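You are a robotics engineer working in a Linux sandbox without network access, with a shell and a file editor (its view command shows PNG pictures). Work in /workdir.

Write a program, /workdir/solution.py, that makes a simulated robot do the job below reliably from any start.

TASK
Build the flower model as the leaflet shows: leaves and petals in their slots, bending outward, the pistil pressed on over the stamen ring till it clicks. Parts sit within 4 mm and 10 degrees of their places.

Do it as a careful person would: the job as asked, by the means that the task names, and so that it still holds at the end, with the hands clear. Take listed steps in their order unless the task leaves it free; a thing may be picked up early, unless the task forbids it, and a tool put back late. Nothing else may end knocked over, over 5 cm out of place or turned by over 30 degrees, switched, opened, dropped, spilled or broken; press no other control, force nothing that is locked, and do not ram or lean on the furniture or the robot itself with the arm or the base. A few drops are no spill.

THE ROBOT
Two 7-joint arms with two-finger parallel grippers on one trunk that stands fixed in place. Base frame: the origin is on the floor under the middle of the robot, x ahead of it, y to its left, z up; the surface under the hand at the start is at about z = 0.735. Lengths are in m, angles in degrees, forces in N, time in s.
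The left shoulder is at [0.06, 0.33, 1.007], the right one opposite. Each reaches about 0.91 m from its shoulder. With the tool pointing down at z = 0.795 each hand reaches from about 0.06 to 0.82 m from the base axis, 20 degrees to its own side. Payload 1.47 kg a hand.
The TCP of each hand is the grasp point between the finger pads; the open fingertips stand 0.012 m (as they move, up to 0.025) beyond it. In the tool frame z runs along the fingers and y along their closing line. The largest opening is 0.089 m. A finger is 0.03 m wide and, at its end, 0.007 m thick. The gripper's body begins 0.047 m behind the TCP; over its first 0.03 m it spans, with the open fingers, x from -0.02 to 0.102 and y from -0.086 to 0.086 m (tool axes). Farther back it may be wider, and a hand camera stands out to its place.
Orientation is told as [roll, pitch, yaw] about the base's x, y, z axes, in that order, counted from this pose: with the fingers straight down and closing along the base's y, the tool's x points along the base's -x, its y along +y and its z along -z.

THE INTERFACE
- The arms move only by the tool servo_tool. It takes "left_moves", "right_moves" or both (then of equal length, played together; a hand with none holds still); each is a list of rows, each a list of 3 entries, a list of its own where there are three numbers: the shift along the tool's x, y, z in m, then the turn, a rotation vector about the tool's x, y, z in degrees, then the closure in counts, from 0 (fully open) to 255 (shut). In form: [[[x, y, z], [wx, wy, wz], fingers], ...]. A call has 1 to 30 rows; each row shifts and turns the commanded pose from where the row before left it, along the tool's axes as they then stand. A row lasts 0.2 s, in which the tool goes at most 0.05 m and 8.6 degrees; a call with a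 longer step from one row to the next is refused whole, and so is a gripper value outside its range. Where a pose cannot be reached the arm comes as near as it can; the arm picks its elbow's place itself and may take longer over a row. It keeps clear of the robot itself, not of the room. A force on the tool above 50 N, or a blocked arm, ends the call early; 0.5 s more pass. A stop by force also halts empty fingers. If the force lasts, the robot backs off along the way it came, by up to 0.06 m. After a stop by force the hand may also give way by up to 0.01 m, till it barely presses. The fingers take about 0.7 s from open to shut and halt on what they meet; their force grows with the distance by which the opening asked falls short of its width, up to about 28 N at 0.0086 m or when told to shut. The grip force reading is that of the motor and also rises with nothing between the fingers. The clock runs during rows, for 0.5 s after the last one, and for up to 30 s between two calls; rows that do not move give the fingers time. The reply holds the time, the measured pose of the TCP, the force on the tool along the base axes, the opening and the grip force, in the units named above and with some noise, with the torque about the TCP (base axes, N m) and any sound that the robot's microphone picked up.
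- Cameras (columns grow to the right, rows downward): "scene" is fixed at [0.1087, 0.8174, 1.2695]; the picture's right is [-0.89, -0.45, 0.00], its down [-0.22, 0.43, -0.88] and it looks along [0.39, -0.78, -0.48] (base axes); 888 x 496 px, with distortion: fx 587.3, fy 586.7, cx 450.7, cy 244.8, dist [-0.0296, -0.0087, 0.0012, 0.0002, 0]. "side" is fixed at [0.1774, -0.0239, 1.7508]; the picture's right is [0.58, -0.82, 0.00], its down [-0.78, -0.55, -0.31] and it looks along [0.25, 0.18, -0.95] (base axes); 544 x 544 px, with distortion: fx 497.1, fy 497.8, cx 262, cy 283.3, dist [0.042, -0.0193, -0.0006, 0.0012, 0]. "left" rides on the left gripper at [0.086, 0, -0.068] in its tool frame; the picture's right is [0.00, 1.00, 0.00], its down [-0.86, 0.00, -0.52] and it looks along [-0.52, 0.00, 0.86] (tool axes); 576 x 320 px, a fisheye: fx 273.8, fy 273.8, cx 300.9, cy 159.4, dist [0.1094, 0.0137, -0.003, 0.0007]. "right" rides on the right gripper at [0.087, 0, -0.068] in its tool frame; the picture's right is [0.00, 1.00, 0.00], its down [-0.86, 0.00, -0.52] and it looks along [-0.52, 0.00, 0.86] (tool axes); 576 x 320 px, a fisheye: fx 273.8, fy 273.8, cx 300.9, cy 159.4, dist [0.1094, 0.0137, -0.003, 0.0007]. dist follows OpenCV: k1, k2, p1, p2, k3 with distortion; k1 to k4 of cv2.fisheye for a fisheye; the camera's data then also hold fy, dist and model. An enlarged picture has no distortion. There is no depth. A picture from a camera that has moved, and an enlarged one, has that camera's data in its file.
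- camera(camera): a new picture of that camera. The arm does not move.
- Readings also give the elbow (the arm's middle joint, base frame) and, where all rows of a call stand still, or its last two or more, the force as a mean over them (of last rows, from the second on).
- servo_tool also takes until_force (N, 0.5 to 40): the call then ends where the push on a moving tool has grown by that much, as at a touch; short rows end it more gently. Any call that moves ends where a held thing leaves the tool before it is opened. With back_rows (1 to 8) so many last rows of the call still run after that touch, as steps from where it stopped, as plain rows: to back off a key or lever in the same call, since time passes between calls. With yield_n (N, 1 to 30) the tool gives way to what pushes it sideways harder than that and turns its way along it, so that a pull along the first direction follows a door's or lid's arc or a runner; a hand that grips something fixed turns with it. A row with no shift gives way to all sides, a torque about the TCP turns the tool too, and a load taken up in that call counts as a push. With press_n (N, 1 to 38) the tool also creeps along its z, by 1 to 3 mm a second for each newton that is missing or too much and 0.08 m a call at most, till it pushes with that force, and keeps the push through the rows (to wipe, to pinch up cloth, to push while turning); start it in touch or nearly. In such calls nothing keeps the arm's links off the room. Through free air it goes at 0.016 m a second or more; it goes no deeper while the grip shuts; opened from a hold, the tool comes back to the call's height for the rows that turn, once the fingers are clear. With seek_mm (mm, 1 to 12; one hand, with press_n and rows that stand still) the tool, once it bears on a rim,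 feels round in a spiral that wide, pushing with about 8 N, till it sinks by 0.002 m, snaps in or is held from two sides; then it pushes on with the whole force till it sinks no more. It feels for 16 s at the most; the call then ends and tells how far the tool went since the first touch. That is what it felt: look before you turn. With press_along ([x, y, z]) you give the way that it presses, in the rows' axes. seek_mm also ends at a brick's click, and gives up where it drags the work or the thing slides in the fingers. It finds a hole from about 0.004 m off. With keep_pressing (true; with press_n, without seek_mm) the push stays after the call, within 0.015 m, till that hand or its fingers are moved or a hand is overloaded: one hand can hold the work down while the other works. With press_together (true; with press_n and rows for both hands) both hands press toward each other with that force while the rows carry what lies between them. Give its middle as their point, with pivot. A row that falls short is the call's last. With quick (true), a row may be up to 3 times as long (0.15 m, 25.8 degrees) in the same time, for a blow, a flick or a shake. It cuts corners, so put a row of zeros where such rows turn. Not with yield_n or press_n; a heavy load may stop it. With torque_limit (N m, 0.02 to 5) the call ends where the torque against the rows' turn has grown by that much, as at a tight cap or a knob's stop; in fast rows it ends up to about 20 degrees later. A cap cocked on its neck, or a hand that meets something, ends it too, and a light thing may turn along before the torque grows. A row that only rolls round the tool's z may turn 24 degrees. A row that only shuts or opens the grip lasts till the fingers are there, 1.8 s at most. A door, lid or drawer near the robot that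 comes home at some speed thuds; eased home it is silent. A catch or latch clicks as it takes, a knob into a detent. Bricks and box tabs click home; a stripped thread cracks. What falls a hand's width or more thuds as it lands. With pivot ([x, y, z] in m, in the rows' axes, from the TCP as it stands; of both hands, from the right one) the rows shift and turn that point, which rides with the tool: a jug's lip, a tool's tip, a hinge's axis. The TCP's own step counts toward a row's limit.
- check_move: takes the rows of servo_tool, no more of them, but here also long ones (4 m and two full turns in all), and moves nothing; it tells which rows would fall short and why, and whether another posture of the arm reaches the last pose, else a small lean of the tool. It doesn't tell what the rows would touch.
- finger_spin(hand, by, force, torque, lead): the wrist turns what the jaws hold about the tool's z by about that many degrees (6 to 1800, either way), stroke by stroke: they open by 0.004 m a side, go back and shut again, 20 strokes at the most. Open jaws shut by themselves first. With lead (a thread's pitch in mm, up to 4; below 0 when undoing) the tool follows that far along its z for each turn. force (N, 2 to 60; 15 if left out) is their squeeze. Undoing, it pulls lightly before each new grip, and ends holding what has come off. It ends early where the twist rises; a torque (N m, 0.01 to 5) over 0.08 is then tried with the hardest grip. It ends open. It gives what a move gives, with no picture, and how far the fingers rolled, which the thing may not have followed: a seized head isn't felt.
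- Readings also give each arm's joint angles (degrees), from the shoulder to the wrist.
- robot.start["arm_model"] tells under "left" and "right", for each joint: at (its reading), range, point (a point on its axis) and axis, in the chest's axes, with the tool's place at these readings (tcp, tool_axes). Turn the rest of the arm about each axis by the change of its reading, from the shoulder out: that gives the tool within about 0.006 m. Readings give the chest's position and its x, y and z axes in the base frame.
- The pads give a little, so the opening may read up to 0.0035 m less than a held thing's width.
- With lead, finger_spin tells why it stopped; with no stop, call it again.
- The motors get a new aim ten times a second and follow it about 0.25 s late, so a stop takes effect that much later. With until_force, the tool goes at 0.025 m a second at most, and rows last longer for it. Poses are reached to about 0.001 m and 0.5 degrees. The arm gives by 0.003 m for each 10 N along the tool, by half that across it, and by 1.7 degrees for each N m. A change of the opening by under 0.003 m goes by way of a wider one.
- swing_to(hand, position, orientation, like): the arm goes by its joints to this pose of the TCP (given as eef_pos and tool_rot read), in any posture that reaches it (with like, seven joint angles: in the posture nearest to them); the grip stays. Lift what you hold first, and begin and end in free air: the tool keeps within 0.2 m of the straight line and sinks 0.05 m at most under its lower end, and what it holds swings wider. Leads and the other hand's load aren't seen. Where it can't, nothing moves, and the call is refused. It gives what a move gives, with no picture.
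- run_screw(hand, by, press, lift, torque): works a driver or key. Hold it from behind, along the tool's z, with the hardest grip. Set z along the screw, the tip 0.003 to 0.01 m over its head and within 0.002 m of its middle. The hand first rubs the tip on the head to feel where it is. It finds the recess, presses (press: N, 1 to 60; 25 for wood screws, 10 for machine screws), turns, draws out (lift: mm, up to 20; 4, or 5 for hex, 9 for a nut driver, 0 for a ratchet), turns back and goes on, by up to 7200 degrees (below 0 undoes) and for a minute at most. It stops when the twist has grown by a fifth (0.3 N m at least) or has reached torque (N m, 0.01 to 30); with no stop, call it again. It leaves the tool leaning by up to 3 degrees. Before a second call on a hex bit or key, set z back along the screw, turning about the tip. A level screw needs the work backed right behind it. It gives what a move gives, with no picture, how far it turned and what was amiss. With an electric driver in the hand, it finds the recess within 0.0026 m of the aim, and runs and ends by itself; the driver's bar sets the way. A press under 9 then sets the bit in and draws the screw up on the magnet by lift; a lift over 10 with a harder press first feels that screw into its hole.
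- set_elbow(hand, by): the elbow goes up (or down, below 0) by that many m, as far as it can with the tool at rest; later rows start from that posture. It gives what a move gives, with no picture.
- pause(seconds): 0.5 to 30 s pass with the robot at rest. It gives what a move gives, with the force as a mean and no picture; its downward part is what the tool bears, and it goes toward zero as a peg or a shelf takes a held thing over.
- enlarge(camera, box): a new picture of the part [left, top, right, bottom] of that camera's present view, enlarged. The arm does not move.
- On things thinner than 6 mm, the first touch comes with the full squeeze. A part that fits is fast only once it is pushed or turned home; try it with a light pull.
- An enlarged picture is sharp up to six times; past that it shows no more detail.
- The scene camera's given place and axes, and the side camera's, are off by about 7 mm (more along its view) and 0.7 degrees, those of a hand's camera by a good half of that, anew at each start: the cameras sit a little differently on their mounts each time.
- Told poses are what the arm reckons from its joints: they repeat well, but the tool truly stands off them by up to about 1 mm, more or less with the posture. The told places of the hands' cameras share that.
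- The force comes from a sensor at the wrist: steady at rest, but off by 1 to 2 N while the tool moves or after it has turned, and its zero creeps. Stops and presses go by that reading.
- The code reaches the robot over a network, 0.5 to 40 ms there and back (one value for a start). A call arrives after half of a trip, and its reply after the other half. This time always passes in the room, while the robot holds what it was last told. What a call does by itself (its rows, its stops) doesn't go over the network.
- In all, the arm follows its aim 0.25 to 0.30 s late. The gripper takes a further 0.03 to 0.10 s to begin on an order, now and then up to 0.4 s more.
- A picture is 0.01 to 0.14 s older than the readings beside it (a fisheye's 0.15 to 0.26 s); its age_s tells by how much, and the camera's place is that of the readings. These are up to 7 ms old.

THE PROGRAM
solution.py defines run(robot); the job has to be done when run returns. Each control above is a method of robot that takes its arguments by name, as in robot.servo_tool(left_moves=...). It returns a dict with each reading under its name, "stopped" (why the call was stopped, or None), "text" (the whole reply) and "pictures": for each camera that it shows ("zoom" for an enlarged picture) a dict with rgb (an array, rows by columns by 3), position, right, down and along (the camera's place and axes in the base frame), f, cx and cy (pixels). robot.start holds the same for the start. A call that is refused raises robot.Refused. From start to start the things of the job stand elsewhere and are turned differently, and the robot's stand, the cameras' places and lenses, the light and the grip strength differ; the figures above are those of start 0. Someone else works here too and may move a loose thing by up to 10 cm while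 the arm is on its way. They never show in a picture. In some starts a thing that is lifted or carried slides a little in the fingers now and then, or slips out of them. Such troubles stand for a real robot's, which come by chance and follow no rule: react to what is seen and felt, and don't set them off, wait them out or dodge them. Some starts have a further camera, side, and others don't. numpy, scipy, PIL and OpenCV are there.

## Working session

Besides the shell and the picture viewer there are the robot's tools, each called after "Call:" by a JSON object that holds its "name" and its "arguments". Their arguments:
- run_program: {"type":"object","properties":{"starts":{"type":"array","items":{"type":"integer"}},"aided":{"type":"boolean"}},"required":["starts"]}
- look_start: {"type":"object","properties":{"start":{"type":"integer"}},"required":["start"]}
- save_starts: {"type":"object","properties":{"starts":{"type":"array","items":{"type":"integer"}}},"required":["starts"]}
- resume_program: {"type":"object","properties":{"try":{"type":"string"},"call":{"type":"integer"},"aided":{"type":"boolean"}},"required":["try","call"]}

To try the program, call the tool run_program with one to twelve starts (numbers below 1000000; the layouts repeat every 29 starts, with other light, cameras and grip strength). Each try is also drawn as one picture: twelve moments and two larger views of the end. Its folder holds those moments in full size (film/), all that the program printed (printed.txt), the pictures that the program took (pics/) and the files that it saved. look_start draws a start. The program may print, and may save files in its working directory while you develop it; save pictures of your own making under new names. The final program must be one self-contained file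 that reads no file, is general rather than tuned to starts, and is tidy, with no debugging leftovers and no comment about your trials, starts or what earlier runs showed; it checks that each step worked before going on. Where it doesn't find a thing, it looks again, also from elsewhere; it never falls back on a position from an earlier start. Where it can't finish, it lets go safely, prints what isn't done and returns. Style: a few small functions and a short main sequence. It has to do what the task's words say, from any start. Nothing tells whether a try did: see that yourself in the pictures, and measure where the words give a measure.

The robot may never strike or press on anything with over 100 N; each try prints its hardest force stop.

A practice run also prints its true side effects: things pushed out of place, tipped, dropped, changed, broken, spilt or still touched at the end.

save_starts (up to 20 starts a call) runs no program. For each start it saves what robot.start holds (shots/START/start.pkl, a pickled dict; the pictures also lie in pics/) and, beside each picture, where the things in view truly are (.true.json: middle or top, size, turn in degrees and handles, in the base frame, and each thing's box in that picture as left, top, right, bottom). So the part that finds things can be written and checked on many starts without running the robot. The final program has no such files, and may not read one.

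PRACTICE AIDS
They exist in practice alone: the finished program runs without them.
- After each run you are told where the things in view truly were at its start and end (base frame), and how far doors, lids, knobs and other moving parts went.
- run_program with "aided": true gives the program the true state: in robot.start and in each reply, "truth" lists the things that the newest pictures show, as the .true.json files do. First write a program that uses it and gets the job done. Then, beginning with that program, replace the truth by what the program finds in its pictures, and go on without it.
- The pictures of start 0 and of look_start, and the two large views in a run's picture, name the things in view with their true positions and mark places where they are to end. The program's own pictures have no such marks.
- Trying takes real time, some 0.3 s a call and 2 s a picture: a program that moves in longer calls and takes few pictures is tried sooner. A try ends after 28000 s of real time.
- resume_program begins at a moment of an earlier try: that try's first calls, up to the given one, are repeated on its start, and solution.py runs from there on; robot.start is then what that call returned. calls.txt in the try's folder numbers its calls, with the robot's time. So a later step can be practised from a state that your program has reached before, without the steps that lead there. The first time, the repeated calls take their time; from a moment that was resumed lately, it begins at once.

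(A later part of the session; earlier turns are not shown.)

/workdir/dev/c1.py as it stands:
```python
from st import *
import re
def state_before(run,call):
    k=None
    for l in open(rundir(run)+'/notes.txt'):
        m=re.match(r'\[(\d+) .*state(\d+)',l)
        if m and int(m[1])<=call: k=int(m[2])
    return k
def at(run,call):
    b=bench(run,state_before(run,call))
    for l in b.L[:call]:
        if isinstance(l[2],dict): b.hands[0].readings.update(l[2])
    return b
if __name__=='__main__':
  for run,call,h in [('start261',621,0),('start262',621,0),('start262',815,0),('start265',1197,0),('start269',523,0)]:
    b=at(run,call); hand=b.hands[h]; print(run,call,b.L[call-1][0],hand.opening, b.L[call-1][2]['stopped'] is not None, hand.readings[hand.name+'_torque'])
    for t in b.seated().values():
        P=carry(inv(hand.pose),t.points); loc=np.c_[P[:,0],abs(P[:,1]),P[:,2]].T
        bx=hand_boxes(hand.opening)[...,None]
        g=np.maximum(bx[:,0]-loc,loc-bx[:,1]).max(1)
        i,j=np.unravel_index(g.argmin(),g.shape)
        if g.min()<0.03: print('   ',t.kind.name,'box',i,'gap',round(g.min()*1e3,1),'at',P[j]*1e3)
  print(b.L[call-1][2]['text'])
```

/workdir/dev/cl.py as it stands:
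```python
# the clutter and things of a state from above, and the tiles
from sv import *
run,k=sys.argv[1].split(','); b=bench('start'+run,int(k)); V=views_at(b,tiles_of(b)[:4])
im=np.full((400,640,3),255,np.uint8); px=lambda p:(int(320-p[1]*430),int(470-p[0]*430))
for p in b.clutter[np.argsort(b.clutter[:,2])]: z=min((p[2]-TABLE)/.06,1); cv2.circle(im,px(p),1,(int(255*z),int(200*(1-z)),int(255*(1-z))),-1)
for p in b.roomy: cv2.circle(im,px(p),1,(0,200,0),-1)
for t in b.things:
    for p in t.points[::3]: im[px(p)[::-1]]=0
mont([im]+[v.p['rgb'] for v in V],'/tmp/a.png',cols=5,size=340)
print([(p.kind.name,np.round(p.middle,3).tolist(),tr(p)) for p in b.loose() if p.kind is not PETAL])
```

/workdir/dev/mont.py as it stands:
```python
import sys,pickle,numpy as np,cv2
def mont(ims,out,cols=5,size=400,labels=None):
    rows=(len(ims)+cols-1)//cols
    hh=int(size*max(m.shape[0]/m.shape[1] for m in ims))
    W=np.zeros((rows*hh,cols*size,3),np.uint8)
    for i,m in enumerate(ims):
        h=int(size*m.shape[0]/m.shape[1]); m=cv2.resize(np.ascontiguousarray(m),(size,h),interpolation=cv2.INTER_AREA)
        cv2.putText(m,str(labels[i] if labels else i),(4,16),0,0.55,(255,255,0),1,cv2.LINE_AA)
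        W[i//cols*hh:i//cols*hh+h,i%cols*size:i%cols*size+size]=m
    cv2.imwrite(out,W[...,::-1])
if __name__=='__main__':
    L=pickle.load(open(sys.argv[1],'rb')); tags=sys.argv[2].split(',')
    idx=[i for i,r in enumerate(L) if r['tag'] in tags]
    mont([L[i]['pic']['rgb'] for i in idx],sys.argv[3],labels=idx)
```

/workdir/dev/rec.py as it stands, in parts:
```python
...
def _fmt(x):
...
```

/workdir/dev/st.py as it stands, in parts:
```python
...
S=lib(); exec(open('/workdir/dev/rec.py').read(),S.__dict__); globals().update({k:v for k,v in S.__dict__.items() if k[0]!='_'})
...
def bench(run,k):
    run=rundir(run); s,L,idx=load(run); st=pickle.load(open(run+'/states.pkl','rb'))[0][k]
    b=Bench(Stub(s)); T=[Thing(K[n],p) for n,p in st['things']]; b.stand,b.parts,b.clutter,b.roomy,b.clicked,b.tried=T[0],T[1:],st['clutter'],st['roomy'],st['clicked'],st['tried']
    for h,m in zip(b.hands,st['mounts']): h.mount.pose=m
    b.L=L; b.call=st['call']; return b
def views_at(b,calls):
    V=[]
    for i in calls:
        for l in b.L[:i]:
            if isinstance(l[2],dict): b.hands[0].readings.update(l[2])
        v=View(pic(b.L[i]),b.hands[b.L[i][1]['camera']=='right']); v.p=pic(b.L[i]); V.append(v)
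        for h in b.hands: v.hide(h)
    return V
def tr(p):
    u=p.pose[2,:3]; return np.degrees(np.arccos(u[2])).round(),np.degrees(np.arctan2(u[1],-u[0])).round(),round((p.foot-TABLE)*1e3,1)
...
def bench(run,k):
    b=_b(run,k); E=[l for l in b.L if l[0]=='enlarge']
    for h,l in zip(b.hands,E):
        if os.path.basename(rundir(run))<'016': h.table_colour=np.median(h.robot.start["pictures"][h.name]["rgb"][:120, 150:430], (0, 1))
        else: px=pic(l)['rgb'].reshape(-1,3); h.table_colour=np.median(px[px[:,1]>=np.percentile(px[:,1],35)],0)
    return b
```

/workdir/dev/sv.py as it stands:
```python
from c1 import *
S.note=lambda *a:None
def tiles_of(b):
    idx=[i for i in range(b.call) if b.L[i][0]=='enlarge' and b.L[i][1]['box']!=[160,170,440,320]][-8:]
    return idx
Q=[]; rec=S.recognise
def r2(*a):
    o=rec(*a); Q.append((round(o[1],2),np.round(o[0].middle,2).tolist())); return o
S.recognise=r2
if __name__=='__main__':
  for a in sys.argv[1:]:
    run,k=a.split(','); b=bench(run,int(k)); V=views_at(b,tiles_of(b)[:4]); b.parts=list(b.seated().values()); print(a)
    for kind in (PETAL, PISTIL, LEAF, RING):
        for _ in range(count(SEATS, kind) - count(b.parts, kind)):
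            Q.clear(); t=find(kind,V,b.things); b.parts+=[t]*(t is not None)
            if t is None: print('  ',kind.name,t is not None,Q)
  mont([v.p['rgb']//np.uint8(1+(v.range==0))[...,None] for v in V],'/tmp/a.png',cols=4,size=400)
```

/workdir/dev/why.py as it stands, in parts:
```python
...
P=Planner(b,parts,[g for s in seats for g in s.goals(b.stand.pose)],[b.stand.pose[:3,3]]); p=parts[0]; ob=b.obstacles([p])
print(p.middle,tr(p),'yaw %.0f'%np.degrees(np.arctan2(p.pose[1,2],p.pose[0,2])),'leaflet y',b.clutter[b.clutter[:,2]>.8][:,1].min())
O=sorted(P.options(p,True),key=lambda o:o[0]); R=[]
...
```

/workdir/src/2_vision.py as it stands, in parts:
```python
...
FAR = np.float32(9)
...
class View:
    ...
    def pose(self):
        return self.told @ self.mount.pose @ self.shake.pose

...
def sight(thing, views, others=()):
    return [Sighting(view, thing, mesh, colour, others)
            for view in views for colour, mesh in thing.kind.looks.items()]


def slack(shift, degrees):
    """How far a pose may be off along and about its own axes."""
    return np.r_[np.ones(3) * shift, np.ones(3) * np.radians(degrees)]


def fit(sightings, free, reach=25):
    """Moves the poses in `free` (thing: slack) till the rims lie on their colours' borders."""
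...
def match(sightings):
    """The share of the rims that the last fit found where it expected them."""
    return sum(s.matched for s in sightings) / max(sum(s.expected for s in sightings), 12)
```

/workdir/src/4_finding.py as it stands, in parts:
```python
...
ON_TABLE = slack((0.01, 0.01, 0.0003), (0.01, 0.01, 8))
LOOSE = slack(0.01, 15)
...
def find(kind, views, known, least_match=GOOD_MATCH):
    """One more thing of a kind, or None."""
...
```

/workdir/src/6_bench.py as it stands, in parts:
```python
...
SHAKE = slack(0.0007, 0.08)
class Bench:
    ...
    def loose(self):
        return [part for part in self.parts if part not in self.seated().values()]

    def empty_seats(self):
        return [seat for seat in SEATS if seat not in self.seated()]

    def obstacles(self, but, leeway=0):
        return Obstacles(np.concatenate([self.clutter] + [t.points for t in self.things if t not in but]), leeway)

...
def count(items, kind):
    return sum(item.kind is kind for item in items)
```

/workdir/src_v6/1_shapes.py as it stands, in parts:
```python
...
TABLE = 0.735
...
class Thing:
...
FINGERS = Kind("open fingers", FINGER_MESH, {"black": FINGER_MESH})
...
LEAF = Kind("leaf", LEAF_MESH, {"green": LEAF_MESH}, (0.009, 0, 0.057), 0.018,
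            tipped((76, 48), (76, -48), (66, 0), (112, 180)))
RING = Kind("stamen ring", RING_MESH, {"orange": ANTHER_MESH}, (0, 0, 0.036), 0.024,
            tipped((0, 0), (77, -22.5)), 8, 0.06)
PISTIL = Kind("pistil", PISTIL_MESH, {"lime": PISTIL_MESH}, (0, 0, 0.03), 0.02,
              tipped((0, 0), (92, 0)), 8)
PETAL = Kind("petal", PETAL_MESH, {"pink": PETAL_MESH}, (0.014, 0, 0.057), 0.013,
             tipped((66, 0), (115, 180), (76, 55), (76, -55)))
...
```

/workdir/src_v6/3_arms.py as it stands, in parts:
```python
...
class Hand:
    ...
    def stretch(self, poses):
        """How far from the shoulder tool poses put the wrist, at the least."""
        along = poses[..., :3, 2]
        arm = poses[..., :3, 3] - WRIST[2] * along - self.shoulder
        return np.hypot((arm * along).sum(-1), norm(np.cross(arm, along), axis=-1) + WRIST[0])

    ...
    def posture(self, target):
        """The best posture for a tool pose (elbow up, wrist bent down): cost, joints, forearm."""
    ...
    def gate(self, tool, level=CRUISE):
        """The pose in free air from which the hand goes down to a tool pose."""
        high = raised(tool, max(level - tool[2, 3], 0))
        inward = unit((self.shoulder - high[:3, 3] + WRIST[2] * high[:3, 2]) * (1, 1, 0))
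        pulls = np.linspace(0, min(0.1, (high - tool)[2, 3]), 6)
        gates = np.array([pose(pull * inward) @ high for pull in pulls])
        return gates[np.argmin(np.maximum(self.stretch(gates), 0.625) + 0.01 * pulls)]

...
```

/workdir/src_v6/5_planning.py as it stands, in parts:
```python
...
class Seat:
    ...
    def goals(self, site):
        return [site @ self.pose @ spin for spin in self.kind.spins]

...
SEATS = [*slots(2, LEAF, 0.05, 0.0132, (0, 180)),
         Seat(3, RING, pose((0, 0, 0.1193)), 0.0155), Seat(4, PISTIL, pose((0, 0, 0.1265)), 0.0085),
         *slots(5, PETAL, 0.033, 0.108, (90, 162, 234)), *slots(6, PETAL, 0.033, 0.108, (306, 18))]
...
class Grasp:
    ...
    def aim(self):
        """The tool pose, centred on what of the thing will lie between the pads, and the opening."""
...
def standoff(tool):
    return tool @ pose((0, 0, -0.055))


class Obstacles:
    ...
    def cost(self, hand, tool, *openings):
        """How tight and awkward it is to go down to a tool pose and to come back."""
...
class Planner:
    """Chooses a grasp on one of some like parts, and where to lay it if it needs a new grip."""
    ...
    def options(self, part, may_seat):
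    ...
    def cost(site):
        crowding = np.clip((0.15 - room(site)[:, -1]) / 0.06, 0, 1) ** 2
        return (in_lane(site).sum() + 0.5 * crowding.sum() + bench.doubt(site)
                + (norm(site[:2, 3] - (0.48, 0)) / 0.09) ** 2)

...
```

```bash
cd /workdir/dev; export OMP_NUM_THREADS=1; cat > w2.py <<'E'
from c1 import *
import collections,time
S.note=lambda *a:None
b=at('start'+sys.argv[1],int(sys.argv[2])); seats=[s for s in b.empty_seats() if s.step==b.empty_seats()[0].step]; parts=[p for p in b.loose() if p.kind is seats[0].kind]
t0=time.time(); P=Planner(b,parts,[g for s in seats for g in s.goals(b.stand.pose)],[b.stand.pose[:3,3]]); print('stand',b.stand.pose[:3,3],'tried',len(b.tried),time.time()-t0)
for (h,p),v in P.seating.items(): print(h.name,p.width,'seating',(v<np.inf).sum(),v.min().round(1),'onward',P.onward[p].min().round(1),'detour',P.detour[h,p].min().round(1))
for p in parts:
    ob=b.obstacles([p]); print(p.middle,tr(p),'yaw %.0f'%np.degrees(np.arctan2(p.pose[1,2],p.pose[0,2])))
    O=sorted(P.options(p,True),key=lambda o:o[0]); R=[]
    for i,(c,g) in enumerate(O[:6000]):
        tool,op=replace(g,margin=.0035).aim(); k=ob.cost(g.hand,tool,g.pinch.width,op)
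        if k<np.inf: R.append((c+k,c,i,g.hand.name,S._fmt(g),g.hand.stretch(tool),g.hand.stretch(standoff(tool)),g.hand.stretch(g.hand.gate(tool)),g.hand.posture(tool)[1]))
    print(len(O),len(R))
    for r in sorted(R,key=lambda r:r[0])[:7]: print('  %.1f %.1f #%d %s %s str %.3f %.3f %.3f'%r[:8],np.int32(r[8]))
E
python w2.py 353 85 > /tmp/o1 & python w2.py 350 132 > /tmp/o2; wait; cat /tmp/o1 /tmp/o2; python cl.py 353,2
```

```text
stand [0.43 0.04 0.73] tried 2 1.581068515777588
left 0.007 seating 132 0.3 onward 2.7 detour 4.7
right 0.007 seating 132 0.3 onward 2.7 detour 4.7
left 0.037 seating 72 0.0 onward 0.7 detour 2.7
right 0.037 seating 72 0.0 onward 0.7 detour 2.7
left 0.014 seating 0 inf onward 5.0 detour 7.0
right 0.014 seating 0 inf onward 5.0 detour 7.0
[ 0.55 -0.07  0.75] (np.float64(70.0), np.float64(-51.0), np.float64(1.0)) yaw 38
1030 761
  5.2 5.0 #0 right w=0.007 way=(-65, 180, 0, 5) tilt=31 open=0.054 skew=None direct=True str 0.637 0.669 0.610 [  14   70   33   43  -24  102 -148]
  5.7 5.7 #1 left w=0.007 way=(-65, 180, 0, 5) tilt=31 open=0.054 skew=None direct=True str 0.635 0.656 0.617 [  24   67    9   46   15   87 -148]
  5.9 5.9 #2 left w=0.007 way=(-65, 180, -7, 5) tilt=31 open=0.053 skew=None direct=True str 0.640 0.661 0.622 [  24   70    8   41   15   89 -148]
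  6.0 6.0 #3 right w=0.007 way=(-65, 0, 0, 5) tilt=31 open=0.054 skew=None direct=True str 0.637 0.669 0.610 [29 66 -4 44  6 99 20]
  6.7 6.7 #6 right w=0.007 way=(-95, 180, 0, 10) tilt=9 open=0.055 skew=None direct=False str 0.506 0.514 0.582 [  30   35    1  100  -12   48 -148]
  6.7 6.7 #5 left w=0.007 way=(-95, 180, 0, 10) tilt=9 open=0.055 skew=None direct=False str 0.524 0.521 0.591 [  31   40    5   95    4   38 -140]
  6.7 6.7 #4 right w=0.007 way=(-105, 180, 0, 10) tilt=13 open=0.056 skew=None direct=False str 0.464 0.462 0.538 [  33   30   -1  111  -20   33 -140]
stand [0.47 0.04 0.74] tried 0 0.8520760536193848
left 0.007 seating 66 0.4 onward 2.7 detour 4.7
right 0.007 seating 54 0.5 onward 2.7 detour 4.7
left 0.037 seating 60 0.0 onward 0.6 detour 2.6
right 0.037 seating 48 0.0 onward 0.6 detour 2.7
left 0.014 seating 0 inf onward 5.0 detour 7.0
right 0.014 seating 0 inf onward 5.0 detour 7.0
[ 0.75 -0.02  0.75] (np.float64(84.0), np.float64(44.0), np.float64(1.0)) yaw 65
108 53
  6.4 6.4 #5 left w=0.007 way=(85, 0, 0, 10) tilt=32 open=0.072 skew=20 direct=False str 0.616 0.596 0.616 [ 18  64   3  58  32  40 -56]
  6.7 6.7 #13 left w=0.007 way=(85, 0, 7, 10) tilt=32 open=0.078 skew=20 direct=False str 0.618 0.599 0.618 [ 20  64   0  56  35  41 -56]
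  6.9 6.9 #20 left w=0.007 way=(85, 0, 0, 5) tilt=32 open=0.072 skew=20 direct=False str 0.614 0.595 0.614 [ 18  63   4  59  32  40 -56]
  7.0 7.0 #26 left w=0.007 way=(85, 0, -7, 5) tilt=32 open=0.065 skew=20 direct=False str 0.612 0.592 0.612 [ 16  63   6  60  29  39 -56]
  7.2 7.2 #29 left w=0.007 way=(85, 0, 7, 5) tilt=32 open=0.071 skew=20 direct=False str 0.617 0.597 0.617 [ 20  63   1  57  34  41 -56]
  7.4 7.4 #35 left w=0.007 way=(85, 180, 0, 10) tilt=32 open=0.072 skew=20 direct=False str 0.616 0.596 0.616 [ 18  64   3  58  32  40 124]
  7.7 7.7 #41 left w=0.007 way=(85, 180, -7, 10) tilt=32 open=0.078 skew=20 direct=False str 0.618 0.599 0.618 [ 20  64   0  56  35  41 124]
[('leaf', [0.549, -0.069, 0.746], (np.float64(70.0), np.float64(-51.0), np.float64(1.0)))]
```

View /tmp/a.png

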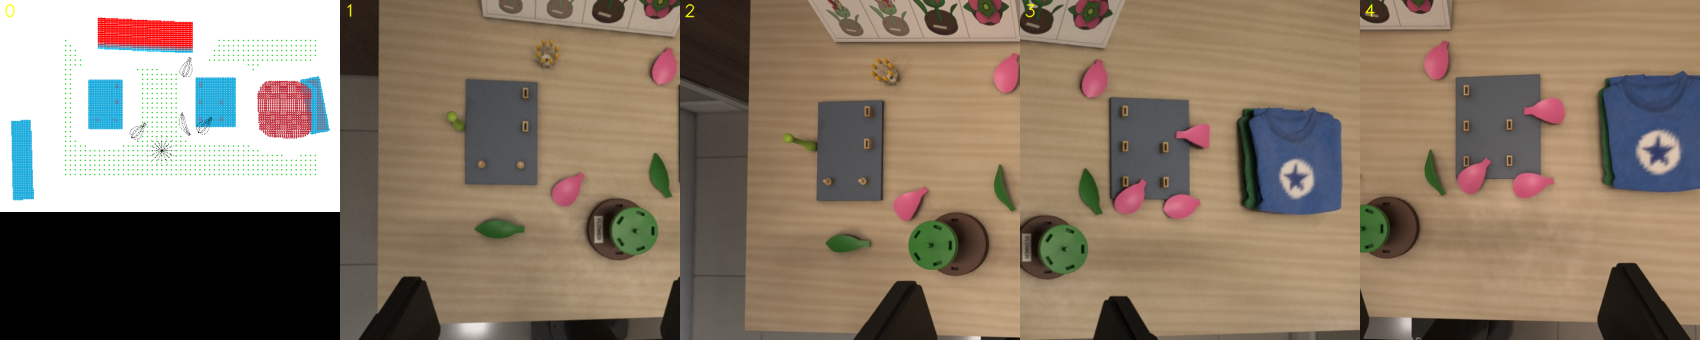

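```bash
cd /workdir/dev; export OMP_NUM_THREADS=1; head -22 ../runs/018_start353/notes.txt | cut -c1-330; python - <<'E'
from sv import *
for r in ['353','350','354','352','351']:
    b=bench('start'+r,0); print(r,[S._fmt(h.mount.pose) for h in b.hands],[h.table_colour for h in b.hands])
E
python sv.py start353,2 | cut -c1-300
```

```text
[19 38.0] riders []
[19 38.0] stand [0.681, 0.038, 0.735] 174.4 0.985
[19 38.0] survey [('petal', [798, -73, 739]), ('petal', [544, -152, 744]), ('leaf', [549, -69, 747]), ('leaf', [717, 290, 740])] seated [] state0
[19 38.0] site [0.431, 0.036, 0.735] []
[19 38.0]    cost 0.413
[19 38.0] take left stand [0.681, 0.038, 0.802] w=0.008 way=(-5, 0, 0, 10) tilt=5 open=0.030 skew=None direct=False
[25 79.5] follow [('stand', [680.0, 37.7, 802.2], ['68/68', '1/1', '87/87', '27/27'])] f0
[25 79.5]    shift [-0.993, -0.399, -0.153] 0.135
[28 87.1]    width 0.008 [1.3, 1.8, 0.2]
[50 142.1] riders []
[50 142.1] stand [0.432, 0.035, 0.735] -179.8 0.997
[50 142.1] survey [('petal', [543, -153, 745]), ('petal', [798, -73, 740]), ('petal', [519, 138, 745]), ('leaf', [549, -69, 747]), ('leaf', [717, 291, 740])] seated [] state1
[50 142.1] take left leaf [0.717, 0.291, 0.74] w=0.037 way=(-75, 0, 0, 5) tilt=8 open=0.051 skew=0 direct=False
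[56 187.2] follow [('leaf', [716.7, 288.2, 742.2], ['58/58', '55/55'])] f1
[56 187.2]    shift [1.1, 0.5, 4.5] 3.0
[59 194.2]    width 0.037 [0.0, -0.2, 0.0]
[60 197.2] lay down [0.431, 0.29, 0.774]
[61 197.2]    >> every row is in reach
[61 197.2]    convey [0.09, 0.09, 0.09]
[85 233.0] riders []
[85 233.0] stand [0.432, 0.035, 0.735] -179.8 0.98
[85 233.0] survey [('petal', [543, -153, 744]), ('petal', [519, 138, 743]), ('petal', [797, -73, 740]), ('leaf', [549, -69, 746])] seated [] state2
353 ['[2.6, -1.2, 3.2][-0.2, 0.2, -0.0]', '[0.1, 5.1, 6.5][0.3, 0.4, -0.0]'] [array([167., 143., 113.]), array([181., 151., 117.])]
350 ['[0.7, 2.8, 0.8][0.3, -0.5, 0.2]', '[-2.8, -4.2, -0.7][-0.3, 0.2, 0.4]'] [array([131., 115.,  91.]), array([141., 124.,  96.])]
354 ['[-6.7, 3.0, 12.7][-0.3, 0.3, -0.2]', '[1.6, -1.1, 8.6][0.0, -0.0, 0.0]'] [array([142., 123.,  98.]), array([148., 129., 101.])]
352 ['[-3.0, -1.4, 2.4][-0.1, -0.0, 0.2]', '[0.5, -0.6, -6.3][-0.0, -0.1, -0.0]'] [array([119., 101.,  79.]), array([135., 120.,  96.])]
351 ['[0.6, -2.7, 0.3][0.0, 0.1, -0.1]', '[2.0, 2.7, 4.2][-0.2, 0.1, -0.2]'] [array([130., 117.,  92.]), array([136., 123.,  95.])]
start353,2
   petal False [(np.float64(0.77), [0.52, -0.27, 0.74]), (np.float64(0.7), [0.52, -0.27, 0.74]), (np.float64(0.76), [0.68, -0.3, 0.74]), (np.float64(0.73), [0.67, -0.3, 0.74]), (np.float64(0.38), [0.65, -0.25, 0.8]), (np.float64(0.38), [0.66, -0.29, 0.79]), (np.float64(0.61), [0.52, -0.27, 0.75]), (
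   petal False [(np.float64(0.77), [0.52, -0.27, 0.74]), (np.float64(0.7), [0.52, -0.27, 0.74]), (np.float64(0.76), [0.68, -0.3, 0.74]), (np.float64(0.73), [0.67, -0.3, 0.74]), (np.float64(0.38), [0.65, -0.25, 0.8]), (np.float64(0.38), [0.66, -0.29, 0.79]), (np.float64(0.61), [0.52, -0.27, 0.75]), (
   pistil False [(np.float64(0.71), [0.65, 0.37, 0.77]), (np.float64(0.7), [0.65, 0.37, 0.77]), (np.float64(0.53), [0.65, 0.37, 0.77]), (np.float64(0.43), [0.9, -0.05, 0.81]), (np.float64(0.69), [0.65, 0.38, 0.76]), (np.float64(0.7), [0.65, 0.37, 0.77]), (np.float64(0.6), [0.64, 0.33, 0.81]), (np.fl
   leaf False [(np.float64(0.62), [0.43, 0.29, 0.73]), (np.float64(0.61), [0.43, 0.29, 0.74]), (np.float64(0.47), [0.55, -0.41, 0.73]), (np.float64(0.62), [0.44, 0.28, 0.75]), (np.float64(0.47), [0.58, -0.43, 0.73]), (np.float64(0.61), [0.44, 0.28, 0.75]), (np.float64(0.36), [0.65, 0.4, 0.74]), (np.
   stamen ring False [(np.float64(0.75), [0.8, 0.19, 0.75]), (np.float64(0.46), [0.78, 0.18, 0.77]), (np.float64(0.68), [0.81, 0.21, 0.76]), (np.float64(0.72), [0.8, 0.19, 0.75]), (np.float64(0.72), [0.8, 0.19, 0.75]), (np.float64(0.31), [0.74, 0.17, 0.81]), (np.float64(0.35), [0.76, 0.18, 0.8]), (n
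```

```bash
cd /workdir/dev; export OMP_NUM_THREADS=1; cat load.py | head -30; cat > cal.py <<'E'
from sv import *
import time
def first(run):
    b=bench('start'+run,0); E=[i for i in range(b.call) if b.L[i][0]=='enlarge']
    tiles=views_at(b,E[2:6]); fv=views_at(b,E[6:8]); fingers=[]
    for v,h in zip(fv,b.hands):
        v.range[:]=FAR; fingers+=sight(Thing(FINGERS,h.pose),[v])
    sv=views_at(b,E[8:12]); return b,tiles,fingers,sv
if __name__=='__main__':
  for run in sys.argv[1:]:
    b,tiles,fingers,sv=first(run); b.parts=[]
    if run=='353':
      for kind in (PETAL, PISTIL, LEAF, RING):
        for _ in range(count(SEATS, kind)): b.parts+=filter(None,[find(kind,tiles,b.things,0.55)])
    else: b.parts=bench('start'+run,0).parts
    M=lambda:[S._fmt(h.mount.pose) for h in b.hands]
    seen=[sight(p,tiles,b.things) for p in b.parts]; ss=sight(b.stand,sv,b.parts)
    fit(sum(seen,[])+ss+fingers,{p:LOOSE for p in b.parts},5)
    R=lambda:print('  ',M(),[round(float(match(s)),2) for s in seen+[ss]+[[f] for f in fingers]],[round(float(p.foot-TABLE)*1e3,1) for p in b.parts])
    print(run); R(); t=time.time()
    fit(sum(seen,[])+ss+fingers,{p:LOOSE for p in b.parts}|{b.stand:ON_TABLE}|{h.mount:slack(.004,.5) for h in b.hands}|{v.shake:SHAKE for v in sv},12); R(); print(time.time()-t)
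E
python cal.py 353 350 > /tmp/o1 & python cal.py 354 352 347 355 349 348 > /tmp/o2; wait; cat /tmp/o1 /tmp/o2
```

```text
import pickle,glob,cv2,numpy as np,sys,os
sys.path.insert(0,'/workdir/dev')
from mont import mont
def load(run):
    run=run if os.path.isdir(run) else '/workdir/runs/'+run
    s,L=pickle.load(open(run+'/log.pkl','rb'))
    fs=sorted(glob.glob(run+'/pics/*_zoom.png'),key=lambda f:int(os.path.basename(f).split('_')[0]))
    idx=[i for i,l in enumerate(L) if l[0]=='enlarge' and isinstance(l[2],dict)]
    for i,f in zip(idx[::-1],fs[::-1]) if len(fs)>len(idx) else zip(idx,fs): L[i][2]['pictures']['zoom']['file']=f
    return s,L,idx
def pic(l):
    p=dict(l[2]['pictures']['zoom']); p['rgb']=cv2.imread(p['file'])[...,::-1].copy(); return p
def lib():
    import types
    m=types.ModuleType('sol'); sys.modules['sol']=m
    for f in sorted(glob.glob('/workdir/src/*.py')): exec(compile(open(f).read(),f,'exec'),m.__dict__)
    m.note=lambda *a:None
    return m
class Stub:
    class Refused(Exception): pass
    def __init__(s,start): s.start=start
def truth(s,L):
    th={}
    for t in s.get('truth',[])+sum([l[2].get('truth',[]) for l in L if isinstance(l[2],dict)],[]): th[t['name'],tuple(np.round(t['centre'],2))]=t
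    return list(th.values())
def overlay(p,sights,scale=1):
    im=p['rgb'].copy()
    for s in sights:
        P,n,w=s.outline(); px,d=s.view.project(P)
        for q in px: cv2.circle(im,tuple(np.int32(q*16)),12,(0,255,255),-1,cv2.LINE_AA,4)
353
   ['[2.6, -1.2, 3.2][-0.2, 0.2, -0.0]', '[0.1, 5.1, 6.5][0.3, 0.4, -0.0]'] [0.8, 0.81, 0.76, 0.71, 0.75, 0.71, 0.92, 0.85, 0.76, 0.38, 0.6, 0.62] [-0.8, 2.1, -2.4, -0.4, -2.1, -1.6, -9.0, 0.8, 0.8]
   ['[2.4, -0.8, 3.0][0.1, 0.3, -0.1]', '[0.1, 4.9, 6.7][0.1, 0.4, -0.1]'] [1.0, 1.0, 0.99, 1.0, 1.0, 0.98, 1.0, 0.99, 0.99, 1.0, 0.61, 0.63] [0.7, 0.6, 0.6, 0.8, 0.6, 1.1, -1.6, -1.3, 0.7]
0.7028210163116455
350
   ['[0.7, 2.8, 0.8][0.3, -0.5, 0.2]', '[-2.8, -4.2, -0.7][-0.3, 0.2, 0.4]'] [0.98, 0.91, 0.95, 0.9, 0.83, 0.92, 0.78, 0.91, 0.91, 0.52, 0.64, 0.61] [-0.6, 1.3, 10.8, 12.4, -2.5, 1.1, 2.7, -7.2, 8.7]
   ['[0.6, 2.6, 0.8][0.2, -0.4, 0.3]', '[-2.6, -4.0, -0.8][-0.2, 0.1, 0.4]'] [0.99, 1.0, 1.0, 0.99, 0.98, 1.0, 0.94, 0.98, 0.97, 0.99, 0.66, 0.61] [2.4, 3.5, 12.3, 12.9, 3.6, 3.2, 0.7, 4.0, 11.3]
0.7075693607330322
354
   ['[-6.7, 3.0, 12.7][-0.3, 0.3, -0.2]', '[1.6, -1.1, 8.6][0.0, -0.0, 0.0]'] [0.98, 1.0, 1.0, 0.95, 1.0, 1.0, 0.95, 1.0, 1.0, 0.55, 0.7, 0.6] [6.4, -3.0, -1.5, -3.2, -2.5, -2.3, -5.7, -3.6, 3.0]
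   ['[-6.9, 3.0, 12.7][-0.3, 0.4, -0.1]', '[1.7, -1.1, 8.6][0.0, -0.0, -0.1]'] [0.98, 1.0, 1.0, 0.95, 1.0, 1.0, 0.94, 1.0, 1.0, 1.0, 0.7, 0.63] [8.3, -1.3, 0.8, -1.4, 0.0, -0.6, -3.7, -1.7, 6.0]
0.7148196697235107
352
   ['[-3.0, -1.4, 2.4][-0.1, -0.0, 0.2]', '[0.5, -0.6, -6.3][-0.0, -0.1, -0.0]'] [0.96, 1.0, 0.92, 0.91, 0.89, 0.98, 0.93, 0.94, 0.99, 0.59, 0.61, 0.62] [0.1, -1.9, 6.6, -0.7, -2.8, -0.5, -0.5, 3.8, -0.7]
   ['[-3.1, -1.5, 2.5][-0.2, -0.0, 0.3]', '[0.7, -0.4, -6.3][0.1, -0.2, -0.1]'] [0.99, 1.0, 0.99, 0.98, 1.0, 0.98, 0.96, 0.97, 1.0, 1.0, 0.63, 0.62] [0.1, -0.5, 2.2, 2.9, 0.7, 0.9, 0.6, -1.3, 1.3]
0.7425432205200195
347
   ['[-1.4, -1.4, 3.4][-0.1, 0.1, 0.1]', '[6.5, 4.5, -3.7][-0.2, 0.1, -0.4]'] [1.0, 1.0, 1.0, 1.0, 1.0, 0.99, 0.99, 0.93, 0.99, 0.75, 0.62, 0.64] [0.3, 0.2, 0.4, 0.1, -0.8, 0.3, 5.0, -3.3, 1.1]
   ['[-1.6, -1.3, 3.4][-0.0, 0.1, 0.1]', '[6.5, 4.4, -3.6][-0.2, 0.1, -0.4]'] [1.0, 1.0, 1.0, 0.99, 0.99, 0.99, 0.99, 0.94, 0.99, 0.99, 0.62, 0.64] [1.0, 1.8, 1.2, 2.3, 1.4, 1.1, 6.7, -1.9, 1.9]
0.7025847434997559
355
   ['[-0.7, -0.1, 2.0][-0.4, -0.2, -0.0]', '[3.1, 1.0, 0.9][-0.1, 0.0, -0.3]'] [0.98, 1.0, 1.0, 1.0, 0.98, 0.96, 0.93, 1.0, 1.0, 0.66, 0.78, 0.65] [1.8, 2.2, 10.1, 2.8, 0.7, 0.9, 2.4, -0.2, 9.7]
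   ['[-0.8, -0.1, 2.0][-0.4, -0.1, 0.0]', '[3.2, 1.0, 0.9][-0.0, -0.0, -0.3]'] [1.0, 1.0, 1.0, 1.0, 0.98, 0.97, 0.9, 1.0, 0.99, 0.99, 0.8, 0.66] [3.0, 3.0, 11.5, 3.8, 1.8, 2.6, 4.5, 1.4, 10.8]
0.689671516418457
349
   ['[-1.2, 1.5, 1.3][0.0, 0.1, 0.2]', '[-1.3, -0.7, -1.0][-0.1, 0.1, 0.6]'] [1.0, 1.0, 0.99, 1.0, 1.0, 0.99, 0.96, 0.93, 1.0, 0.63, 0.63, 0.66] [-0.9, -1.3, -2.3, -1.8, -2.5, -1.7, -0.7, -1.7, 7.5]
   ['[-1.4, 1.5, 1.4][0.0, 0.2, 0.3]', '[-1.2, -0.7, -1.1][-0.1, 0.0, 0.6]'] [1.0, 1.0, 0.99, 1.0, 1.0, 0.99, 0.96, 0.93, 0.99, 1.0, 0.63, 0.65] [0.9, 1.0, 0.8, 0.3, 0.0, 0.3, 0.1, 0.4, 9.1]
0.6724164485931396
348
   ['[1.9, -0.0, -4.1][-0.1, -0.2, -0.2]', '[1.4, -3.6, 2.3][0.2, 0.1, 0.1]'] [0.99, 0.94, 0.99, 0.83, 0.83, 0.82, 0.91, 0.91, 0.81, 0.43, 0.63, 0.57] [-2.1, 0.1, 8.4, -4.2, -5.9, -2.6, -7.7, -11.4, 6.8]
   ['[1.9, -0.2, -4.0][-0.2, -0.2, -0.2]', '[1.8, -3.4, 2.2][0.4, -0.1, 0.1]'] [0.99, 1.0, 0.99, 1.0, 1.0, 0.99, 1.0, 1.0, 1.0, 0.99, 0.62, 0.57] [0.9, 1.3, 9.9, -0.1, 0.9, 0.4, 0.1, 1.2, 9.0]
0.6808431148529053
```

```bash
cd /workdir/dev; export OMP_NUM_THREADS=1; ls ../runs/018_start353; cat > cal2.py <<'E'
from cal import *
for run in sys.argv[1:]:
    b,tiles,fingers,sv=first(run); b.parts=[]
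    if run=='353':
      for kind in (PETAL, PISTIL, LEAF, RING):
        for _ in range(count(SEATS, kind)): b.parts+=filter(None,[find(kind,tiles,b.things,0.55)])
    else: b.parts=bench('start'+run,0).parts
    def f(P): return ' '.join('%.1f'%x for x in P[:3,3]*1e3)+' | '+' '.join('%.2f'%x for x in Rotation.from_matrix(P[:3,:3]).as_rotvec(True))
    seen=[sight(p,tiles,b.things) for p in b.parts]; ss=sight(b.stand,sv,b.parts); st=sight(b.stand,tiles,b.parts)
    T=b.things+[h.mount for h in b.hands]+[v.shake for v in sv]+[x.thing for x in fingers]; P0=[t.pose for t in T]; print(run)
    for name,ff,bun in (('A',0,0),('B',1,0),('D',0,1),('C',1,1)):
        for t,p in zip(T,P0): t.pose=p
        free={b.stand:ON_TABLE}|{h.mount:slack(.004,.5) for h in b.hands}|{v.shake:SHAKE for v in sv}|{x.thing:slack(1e-6,2) for x in fingers if ff}
        fit((sum(seen,[])+st)*bun+ss+fingers,free|{p:LOOSE for p in b.parts if bun},20)
        fit(sum(seen,[]),{p:LOOSE for p in b.parts},8)
        chi=sum(((np.r_[v.shake.pose[:3,3],Rotation.from_matrix(v.shake.pose[:3,:3]).as_rotvec()]/SHAKE)**2).sum() for v in sv)
        print(' ',name,*[f(h.mount.pose)+' ;' for h in b.hands],'chi %.1f'%chi,'m %.3f'%np.mean([match(s) for s in seen]),'stand',(b.stand.pose[:2,3]*1e3).round(1))
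E
python cal2.py 353 350 348 > /tmp/o1 & python cal2.py 354 352 347 355 349  > /tmp/o2; wait; cat /tmp/o1 /tmp/o2
```

```text
calls.txt
film
film.png
log.pkl
notes.txt
pics
printed.txt
solution.py
states.pkl
353
  A 2.6 -1.1 3.2 | -0.15 0.19 -0.02 ; 0.1 5.1 6.5 | 0.28 0.43 -0.02 ; chi 16.2 m 0.785 stand [681.   38.2]
  B 2.5 -1.1 3.1 | -0.14 0.19 -0.01 ; 0.1 5.2 6.4 | 0.31 0.46 -0.15 ; chi 13.8 m 0.788 stand [680.8  38.4]
  D 2.4 -0.8 3.0 | 0.06 0.23 -0.06 ; 0.1 4.9 6.6 | 0.07 0.43 -0.11 ; chi 27.1 m 0.994 stand [681.2  38.5]
  C 2.3 -0.8 3.0 | 0.05 0.25 -0.14 ; 0.0 4.9 6.6 | 0.11 0.45 -0.22 ; chi 22.9 m 0.994 stand [681.3  38.8]
350
  A 0.7 2.8 0.8 | 0.30 -0.47 0.23 ; -2.8 -4.2 -0.7 | -0.34 0.22 0.39 ; chi 13.8 m 0.909 stand [640.2 -73.6]
  B 0.4 2.8 0.7 | 0.31 -0.43 0.11 ; -2.9 -4.2 -0.7 | -0.31 0.23 0.34 ; chi 12.5 m 0.852 stand [640.3 -73.5]
  D 0.8 2.6 0.9 | 0.15 -0.49 0.26 ; -2.8 -4.0 -0.7 | -0.26 0.20 0.40 ; chi 18.5 m 0.979 stand [640.3 -73.8]
  C 0.5 2.5 0.8 | 0.15 -0.47 0.24 ; -2.8 -4.1 -0.8 | -0.25 0.20 0.36 ; chi 18.0 m 0.978 stand [640.5 -73.6]
348
  A 1.9 0.0 -4.1 | -0.11 -0.17 -0.18 ; 1.4 -3.6 2.3 | 0.25 0.11 0.10 ; chi 16.2 m 0.884 stand [570.7  95.5]
  B 1.8 0.0 -4.1 | -0.10 -0.16 -0.19 ; 1.3 -3.7 2.2 | 0.26 0.13 0.03 ; chi 16.0 m 0.861 stand [570.6  95.5]
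  D 1.8 -0.2 -4.0 | -0.25 -0.11 -0.17 ; 1.7 -3.4 2.2 | 0.38 -0.04 0.15 ; chi 27.8 m 0.992 stand [571.1  96. ]
  C 1.8 -0.2 -4.0 | -0.24 -0.11 -0.18 ; 1.7 -3.5 2.1 | 0.38 -0.02 0.13 ; chi 26.8 m 0.994 stand [571.2  95.9]
354
  A -6.7 3.0 12.7 | -0.30 0.31 -0.16 ; 1.6 -1.1 8.6 | 0.01 -0.01 0.01 ; chi 7.3 m 0.985 stand [671.2  26.9]
  B -6.6 3.0 12.7 | -0.30 0.33 -0.17 ; 1.4 -1.0 8.6 | 0.03 -0.02 -0.02 ; chi 5.8 m 0.985 stand [671.3  26.9]
  D -7.0 3.0 12.7 | -0.32 0.42 -0.12 ; 1.8 -1.0 8.6 | 0.01 -0.08 -0.08 ; chi 9.5 m 0.987 stand [671.4  26.9]
  C -6.7 3.0 12.7 | -0.31 0.38 -0.09 ; 1.4 -1.0 8.6 | 0.01 -0.07 -0.07 ; chi 8.4 m 0.986 stand [671.4  26.9]
352
  A -3.0 -1.4 2.4 | -0.08 -0.04 0.22 ; 0.5 -0.6 -6.3 | -0.01 -0.12 -0.04 ; chi 9.5 m 0.952 stand [695.2 -60.3]
  B -2.9 -1.4 2.4 | -0.05 -0.04 0.23 ; 0.4 -0.5 -6.3 | 0.01 -0.07 -0.15 ; chi 8.7 m 0.940 stand [695.  -60.2]
  D -3.0 -1.6 2.5 | -0.19 -0.06 0.27 ; 0.6 -0.4 -6.3 | 0.08 -0.16 -0.02 ; chi 14.6 m 0.982 stand [695.3 -60.2]
  C -2.9 -1.6 2.5 | -0.18 -0.06 0.28 ; 0.7 -0.4 -6.4 | 0.08 -0.16 -0.02 ; chi 13.2 m 0.984 stand [695.3 -60.3]
347
  A -1.4 -1.4 3.4 | -0.06 0.07 0.08 ; 6.5 4.5 -3.6 | -0.16 0.09 -0.39 ; chi 6.9 m 0.989 stand [595.1 -59.6]
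  B -1.4 -1.4 3.4 | -0.05 0.08 0.10 ; 6.4 4.5 -3.7 | -0.15 0.09 -0.45 ; chi 6.1 m 0.986 stand [595.  -59.6]
  D -1.5 -1.3 3.4 | -0.01 0.12 0.06 ; 6.4 4.5 -3.6 | -0.17 0.14 -0.40 ; chi 7.1 m 0.987 stand [595.1 -59.4]
  C -1.5 -1.3 3.4 | -0.01 0.12 0.05 ; 6.4 4.5 -3.7 | -0.17 0.15 -0.41 ; chi 6.7 m 0.988 stand [595.1 -59.4]
355
  A -0.7 -0.1 2.0 | -0.39 -0.17 0.00 ; 3.1 1.0 0.9 | -0.06 0.02 -0.26 ; chi 19.3 m 0.985 stand [542.4  96.7]
  B -0.8 -0.1 2.0 | -0.38 -0.17 -0.15 ; 2.9 1.0 0.8 | -0.04 0.03 -0.29 ; chi 17.1 m 0.981 stand [542.4  96.8]
  D -0.7 -0.1 2.0 | -0.41 -0.16 -0.00 ; 3.0 1.0 0.8 | -0.05 0.08 -0.26 ; chi 21.1 m 0.984 stand [542.   96.7]
  C -0.9 -0.1 2.1 | -0.42 -0.15 -0.07 ; 2.8 1.1 0.8 | -0.02 0.10 -0.31 ; chi 20.5 m 0.983 stand [542.   96.8]
349
  A -1.3 1.5 1.4 | 0.03 0.07 0.23 ; -1.3 -0.7 -1.1 | -0.15 0.05 0.65 ; chi 5.1 m 0.986 stand [469.3 -85.7]
  B -1.4 1.6 1.4 | 0.04 0.08 0.25 ; -1.3 -0.6 -1.1 | -0.13 0.04 0.68 ; chi 4.5 m 0.985 stand [469.3 -85.8]
  D -1.4 1.5 1.4 | -0.01 0.16 0.27 ; -1.3 -0.7 -1.1 | -0.15 0.06 0.62 ; chi 7.5 m 0.985 stand [469.5 -85.6]
  C -1.5 1.5 1.4 | 0.01 0.15 0.30 ; -1.3 -0.6 -1.0 | -0.14 0.04 0.64 ; chi 6.7 m 0.986 stand [469.5 -85.5]
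```

```bash
cd /workdir/dev; export OMP_NUM_THREADS=1; cat > cal3.py <<'E'
from cal import *
for run in sys.argv[1:]:
    b,tiles,fingers,sv=first(run); b.parts=[]
    if run=='353':
      for kind in (PETAL, PISTIL, LEAF, RING):
        for _ in range(count(SEATS, kind)): b.parts+=filter(None,[find(kind,tiles,b.things,0.55)])
    else: b.parts=bench('start'+run,0).parts
    for i,t in enumerate(tiles): t.shake=sv[i%2].shake
    seen=[sight(p,tiles,b.things) for p in b.parts]; ss=sight(b.stand,sv,b.parts); st=sight(b.stand,tiles,b.parts)
    T=b.things+[h.mount for h in b.hands]+[v.shake for v in sv]+[x.thing for x in fingers]; P0=[t.pose for t in T]
    for name,bun in (('E',0),('F',1)):
        for t,p in zip(T,P0): t.pose=p
        free={b.stand:ON_TABLE}|{h.mount:slack(.004,.5) for h in b.hands}|{v.shake:SHAKE for v in sv}
        fit((sum(seen,[]))*bun+ss+fingers,free|{p:LOOSE for p in b.parts if bun},20)
        fit(sum(seen,[]),{p:LOOSE for p in b.parts},8)
        print(run,name,'m %.3f %.2f'%(np.mean([match(s) for s in seen]),min(match(s) for s in seen)),[round(float(p.foot-TABLE)*1e3,1) for p in b.parts])
E
python cal3.py 353 350 348 > /tmp/o1 & python cal3.py 354 352 347 355 349  > /tmp/o2; wait; cat /tmp/o1 /tmp/o2
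```

```text
353 E m 0.995 0.98 [-0.5, -0.6, -0.9, -0.8, -1.4, 0.1, -2.5, -2.2, -0.2]
353 F m 0.995 0.98 [-0.4, -0.3, -0.7, -0.4, -0.9, 0.3, -2.3, -2.1, -0.0]
350 E m 0.976 0.94 [-1.2, 0.1, 8.2, 8.3, -0.0, 0.3, -0.8, -0.2, 8.8]
350 F m 0.977 0.93 [-0.8, 0.5, 9.1, 9.2, 0.7, 0.5, -1.6, 1.0, 8.9]
348 E m 0.996 0.99 [0.6, 0.3, 9.3, 0.5, 1.3, 0.7, -0.3, 0.5, 9.3]
348 F m 0.996 0.99 [1.0, 0.8, 9.6, 0.3, 1.2, 0.5, 0.2, 1.2, 9.1]
354 E m 0.985 0.94 [8.6, 0.1, 0.3, -0.4, -0.3, 0.1, -2.4, -0.7, 7.9]
354 F m 0.985 0.95 [8.9, -0.2, 1.0, -0.4, 0.2, 0.1, -2.6, -0.9, 7.8]
352 E m 0.985 0.96 [-1.5, -2.7, 0.2, 0.1, -2.0, -0.8, -1.2, -4.1, -0.3]
352 F m 0.983 0.95 [-1.6, -2.6, 0.4, 0.7, -1.3, -0.8, -1.1, -4.2, -0.3]
347 E m 0.988 0.95 [-0.3, 0.7, 0.3, 0.7, -0.5, -0.2, 5.6, -2.7, 1.0]
347 F m 0.990 0.96 [-0.1, 0.7, 0.3, 0.9, -0.2, 0.2, 5.6, -2.7, 0.9]
355 E m 0.978 0.93 [0.5, 0.7, 8.4, 1.3, -1.0, 0.1, 2.0, -1.5, 8.4]
355 F m 0.986 0.93 [0.7, 0.8, 8.9, 1.6, -0.5, 0.2, 2.0, -1.1, 8.8]
349 E m 0.983 0.93 [0.3, 0.5, 0.3, -0.7, -0.4, -0.0, -0.2, -0.2, 8.3]
349 F m 0.982 0.93 [0.5, 0.8, 0.5, -0.2, -0.0, 0.2, -0.2, -0.1, 8.8]
```

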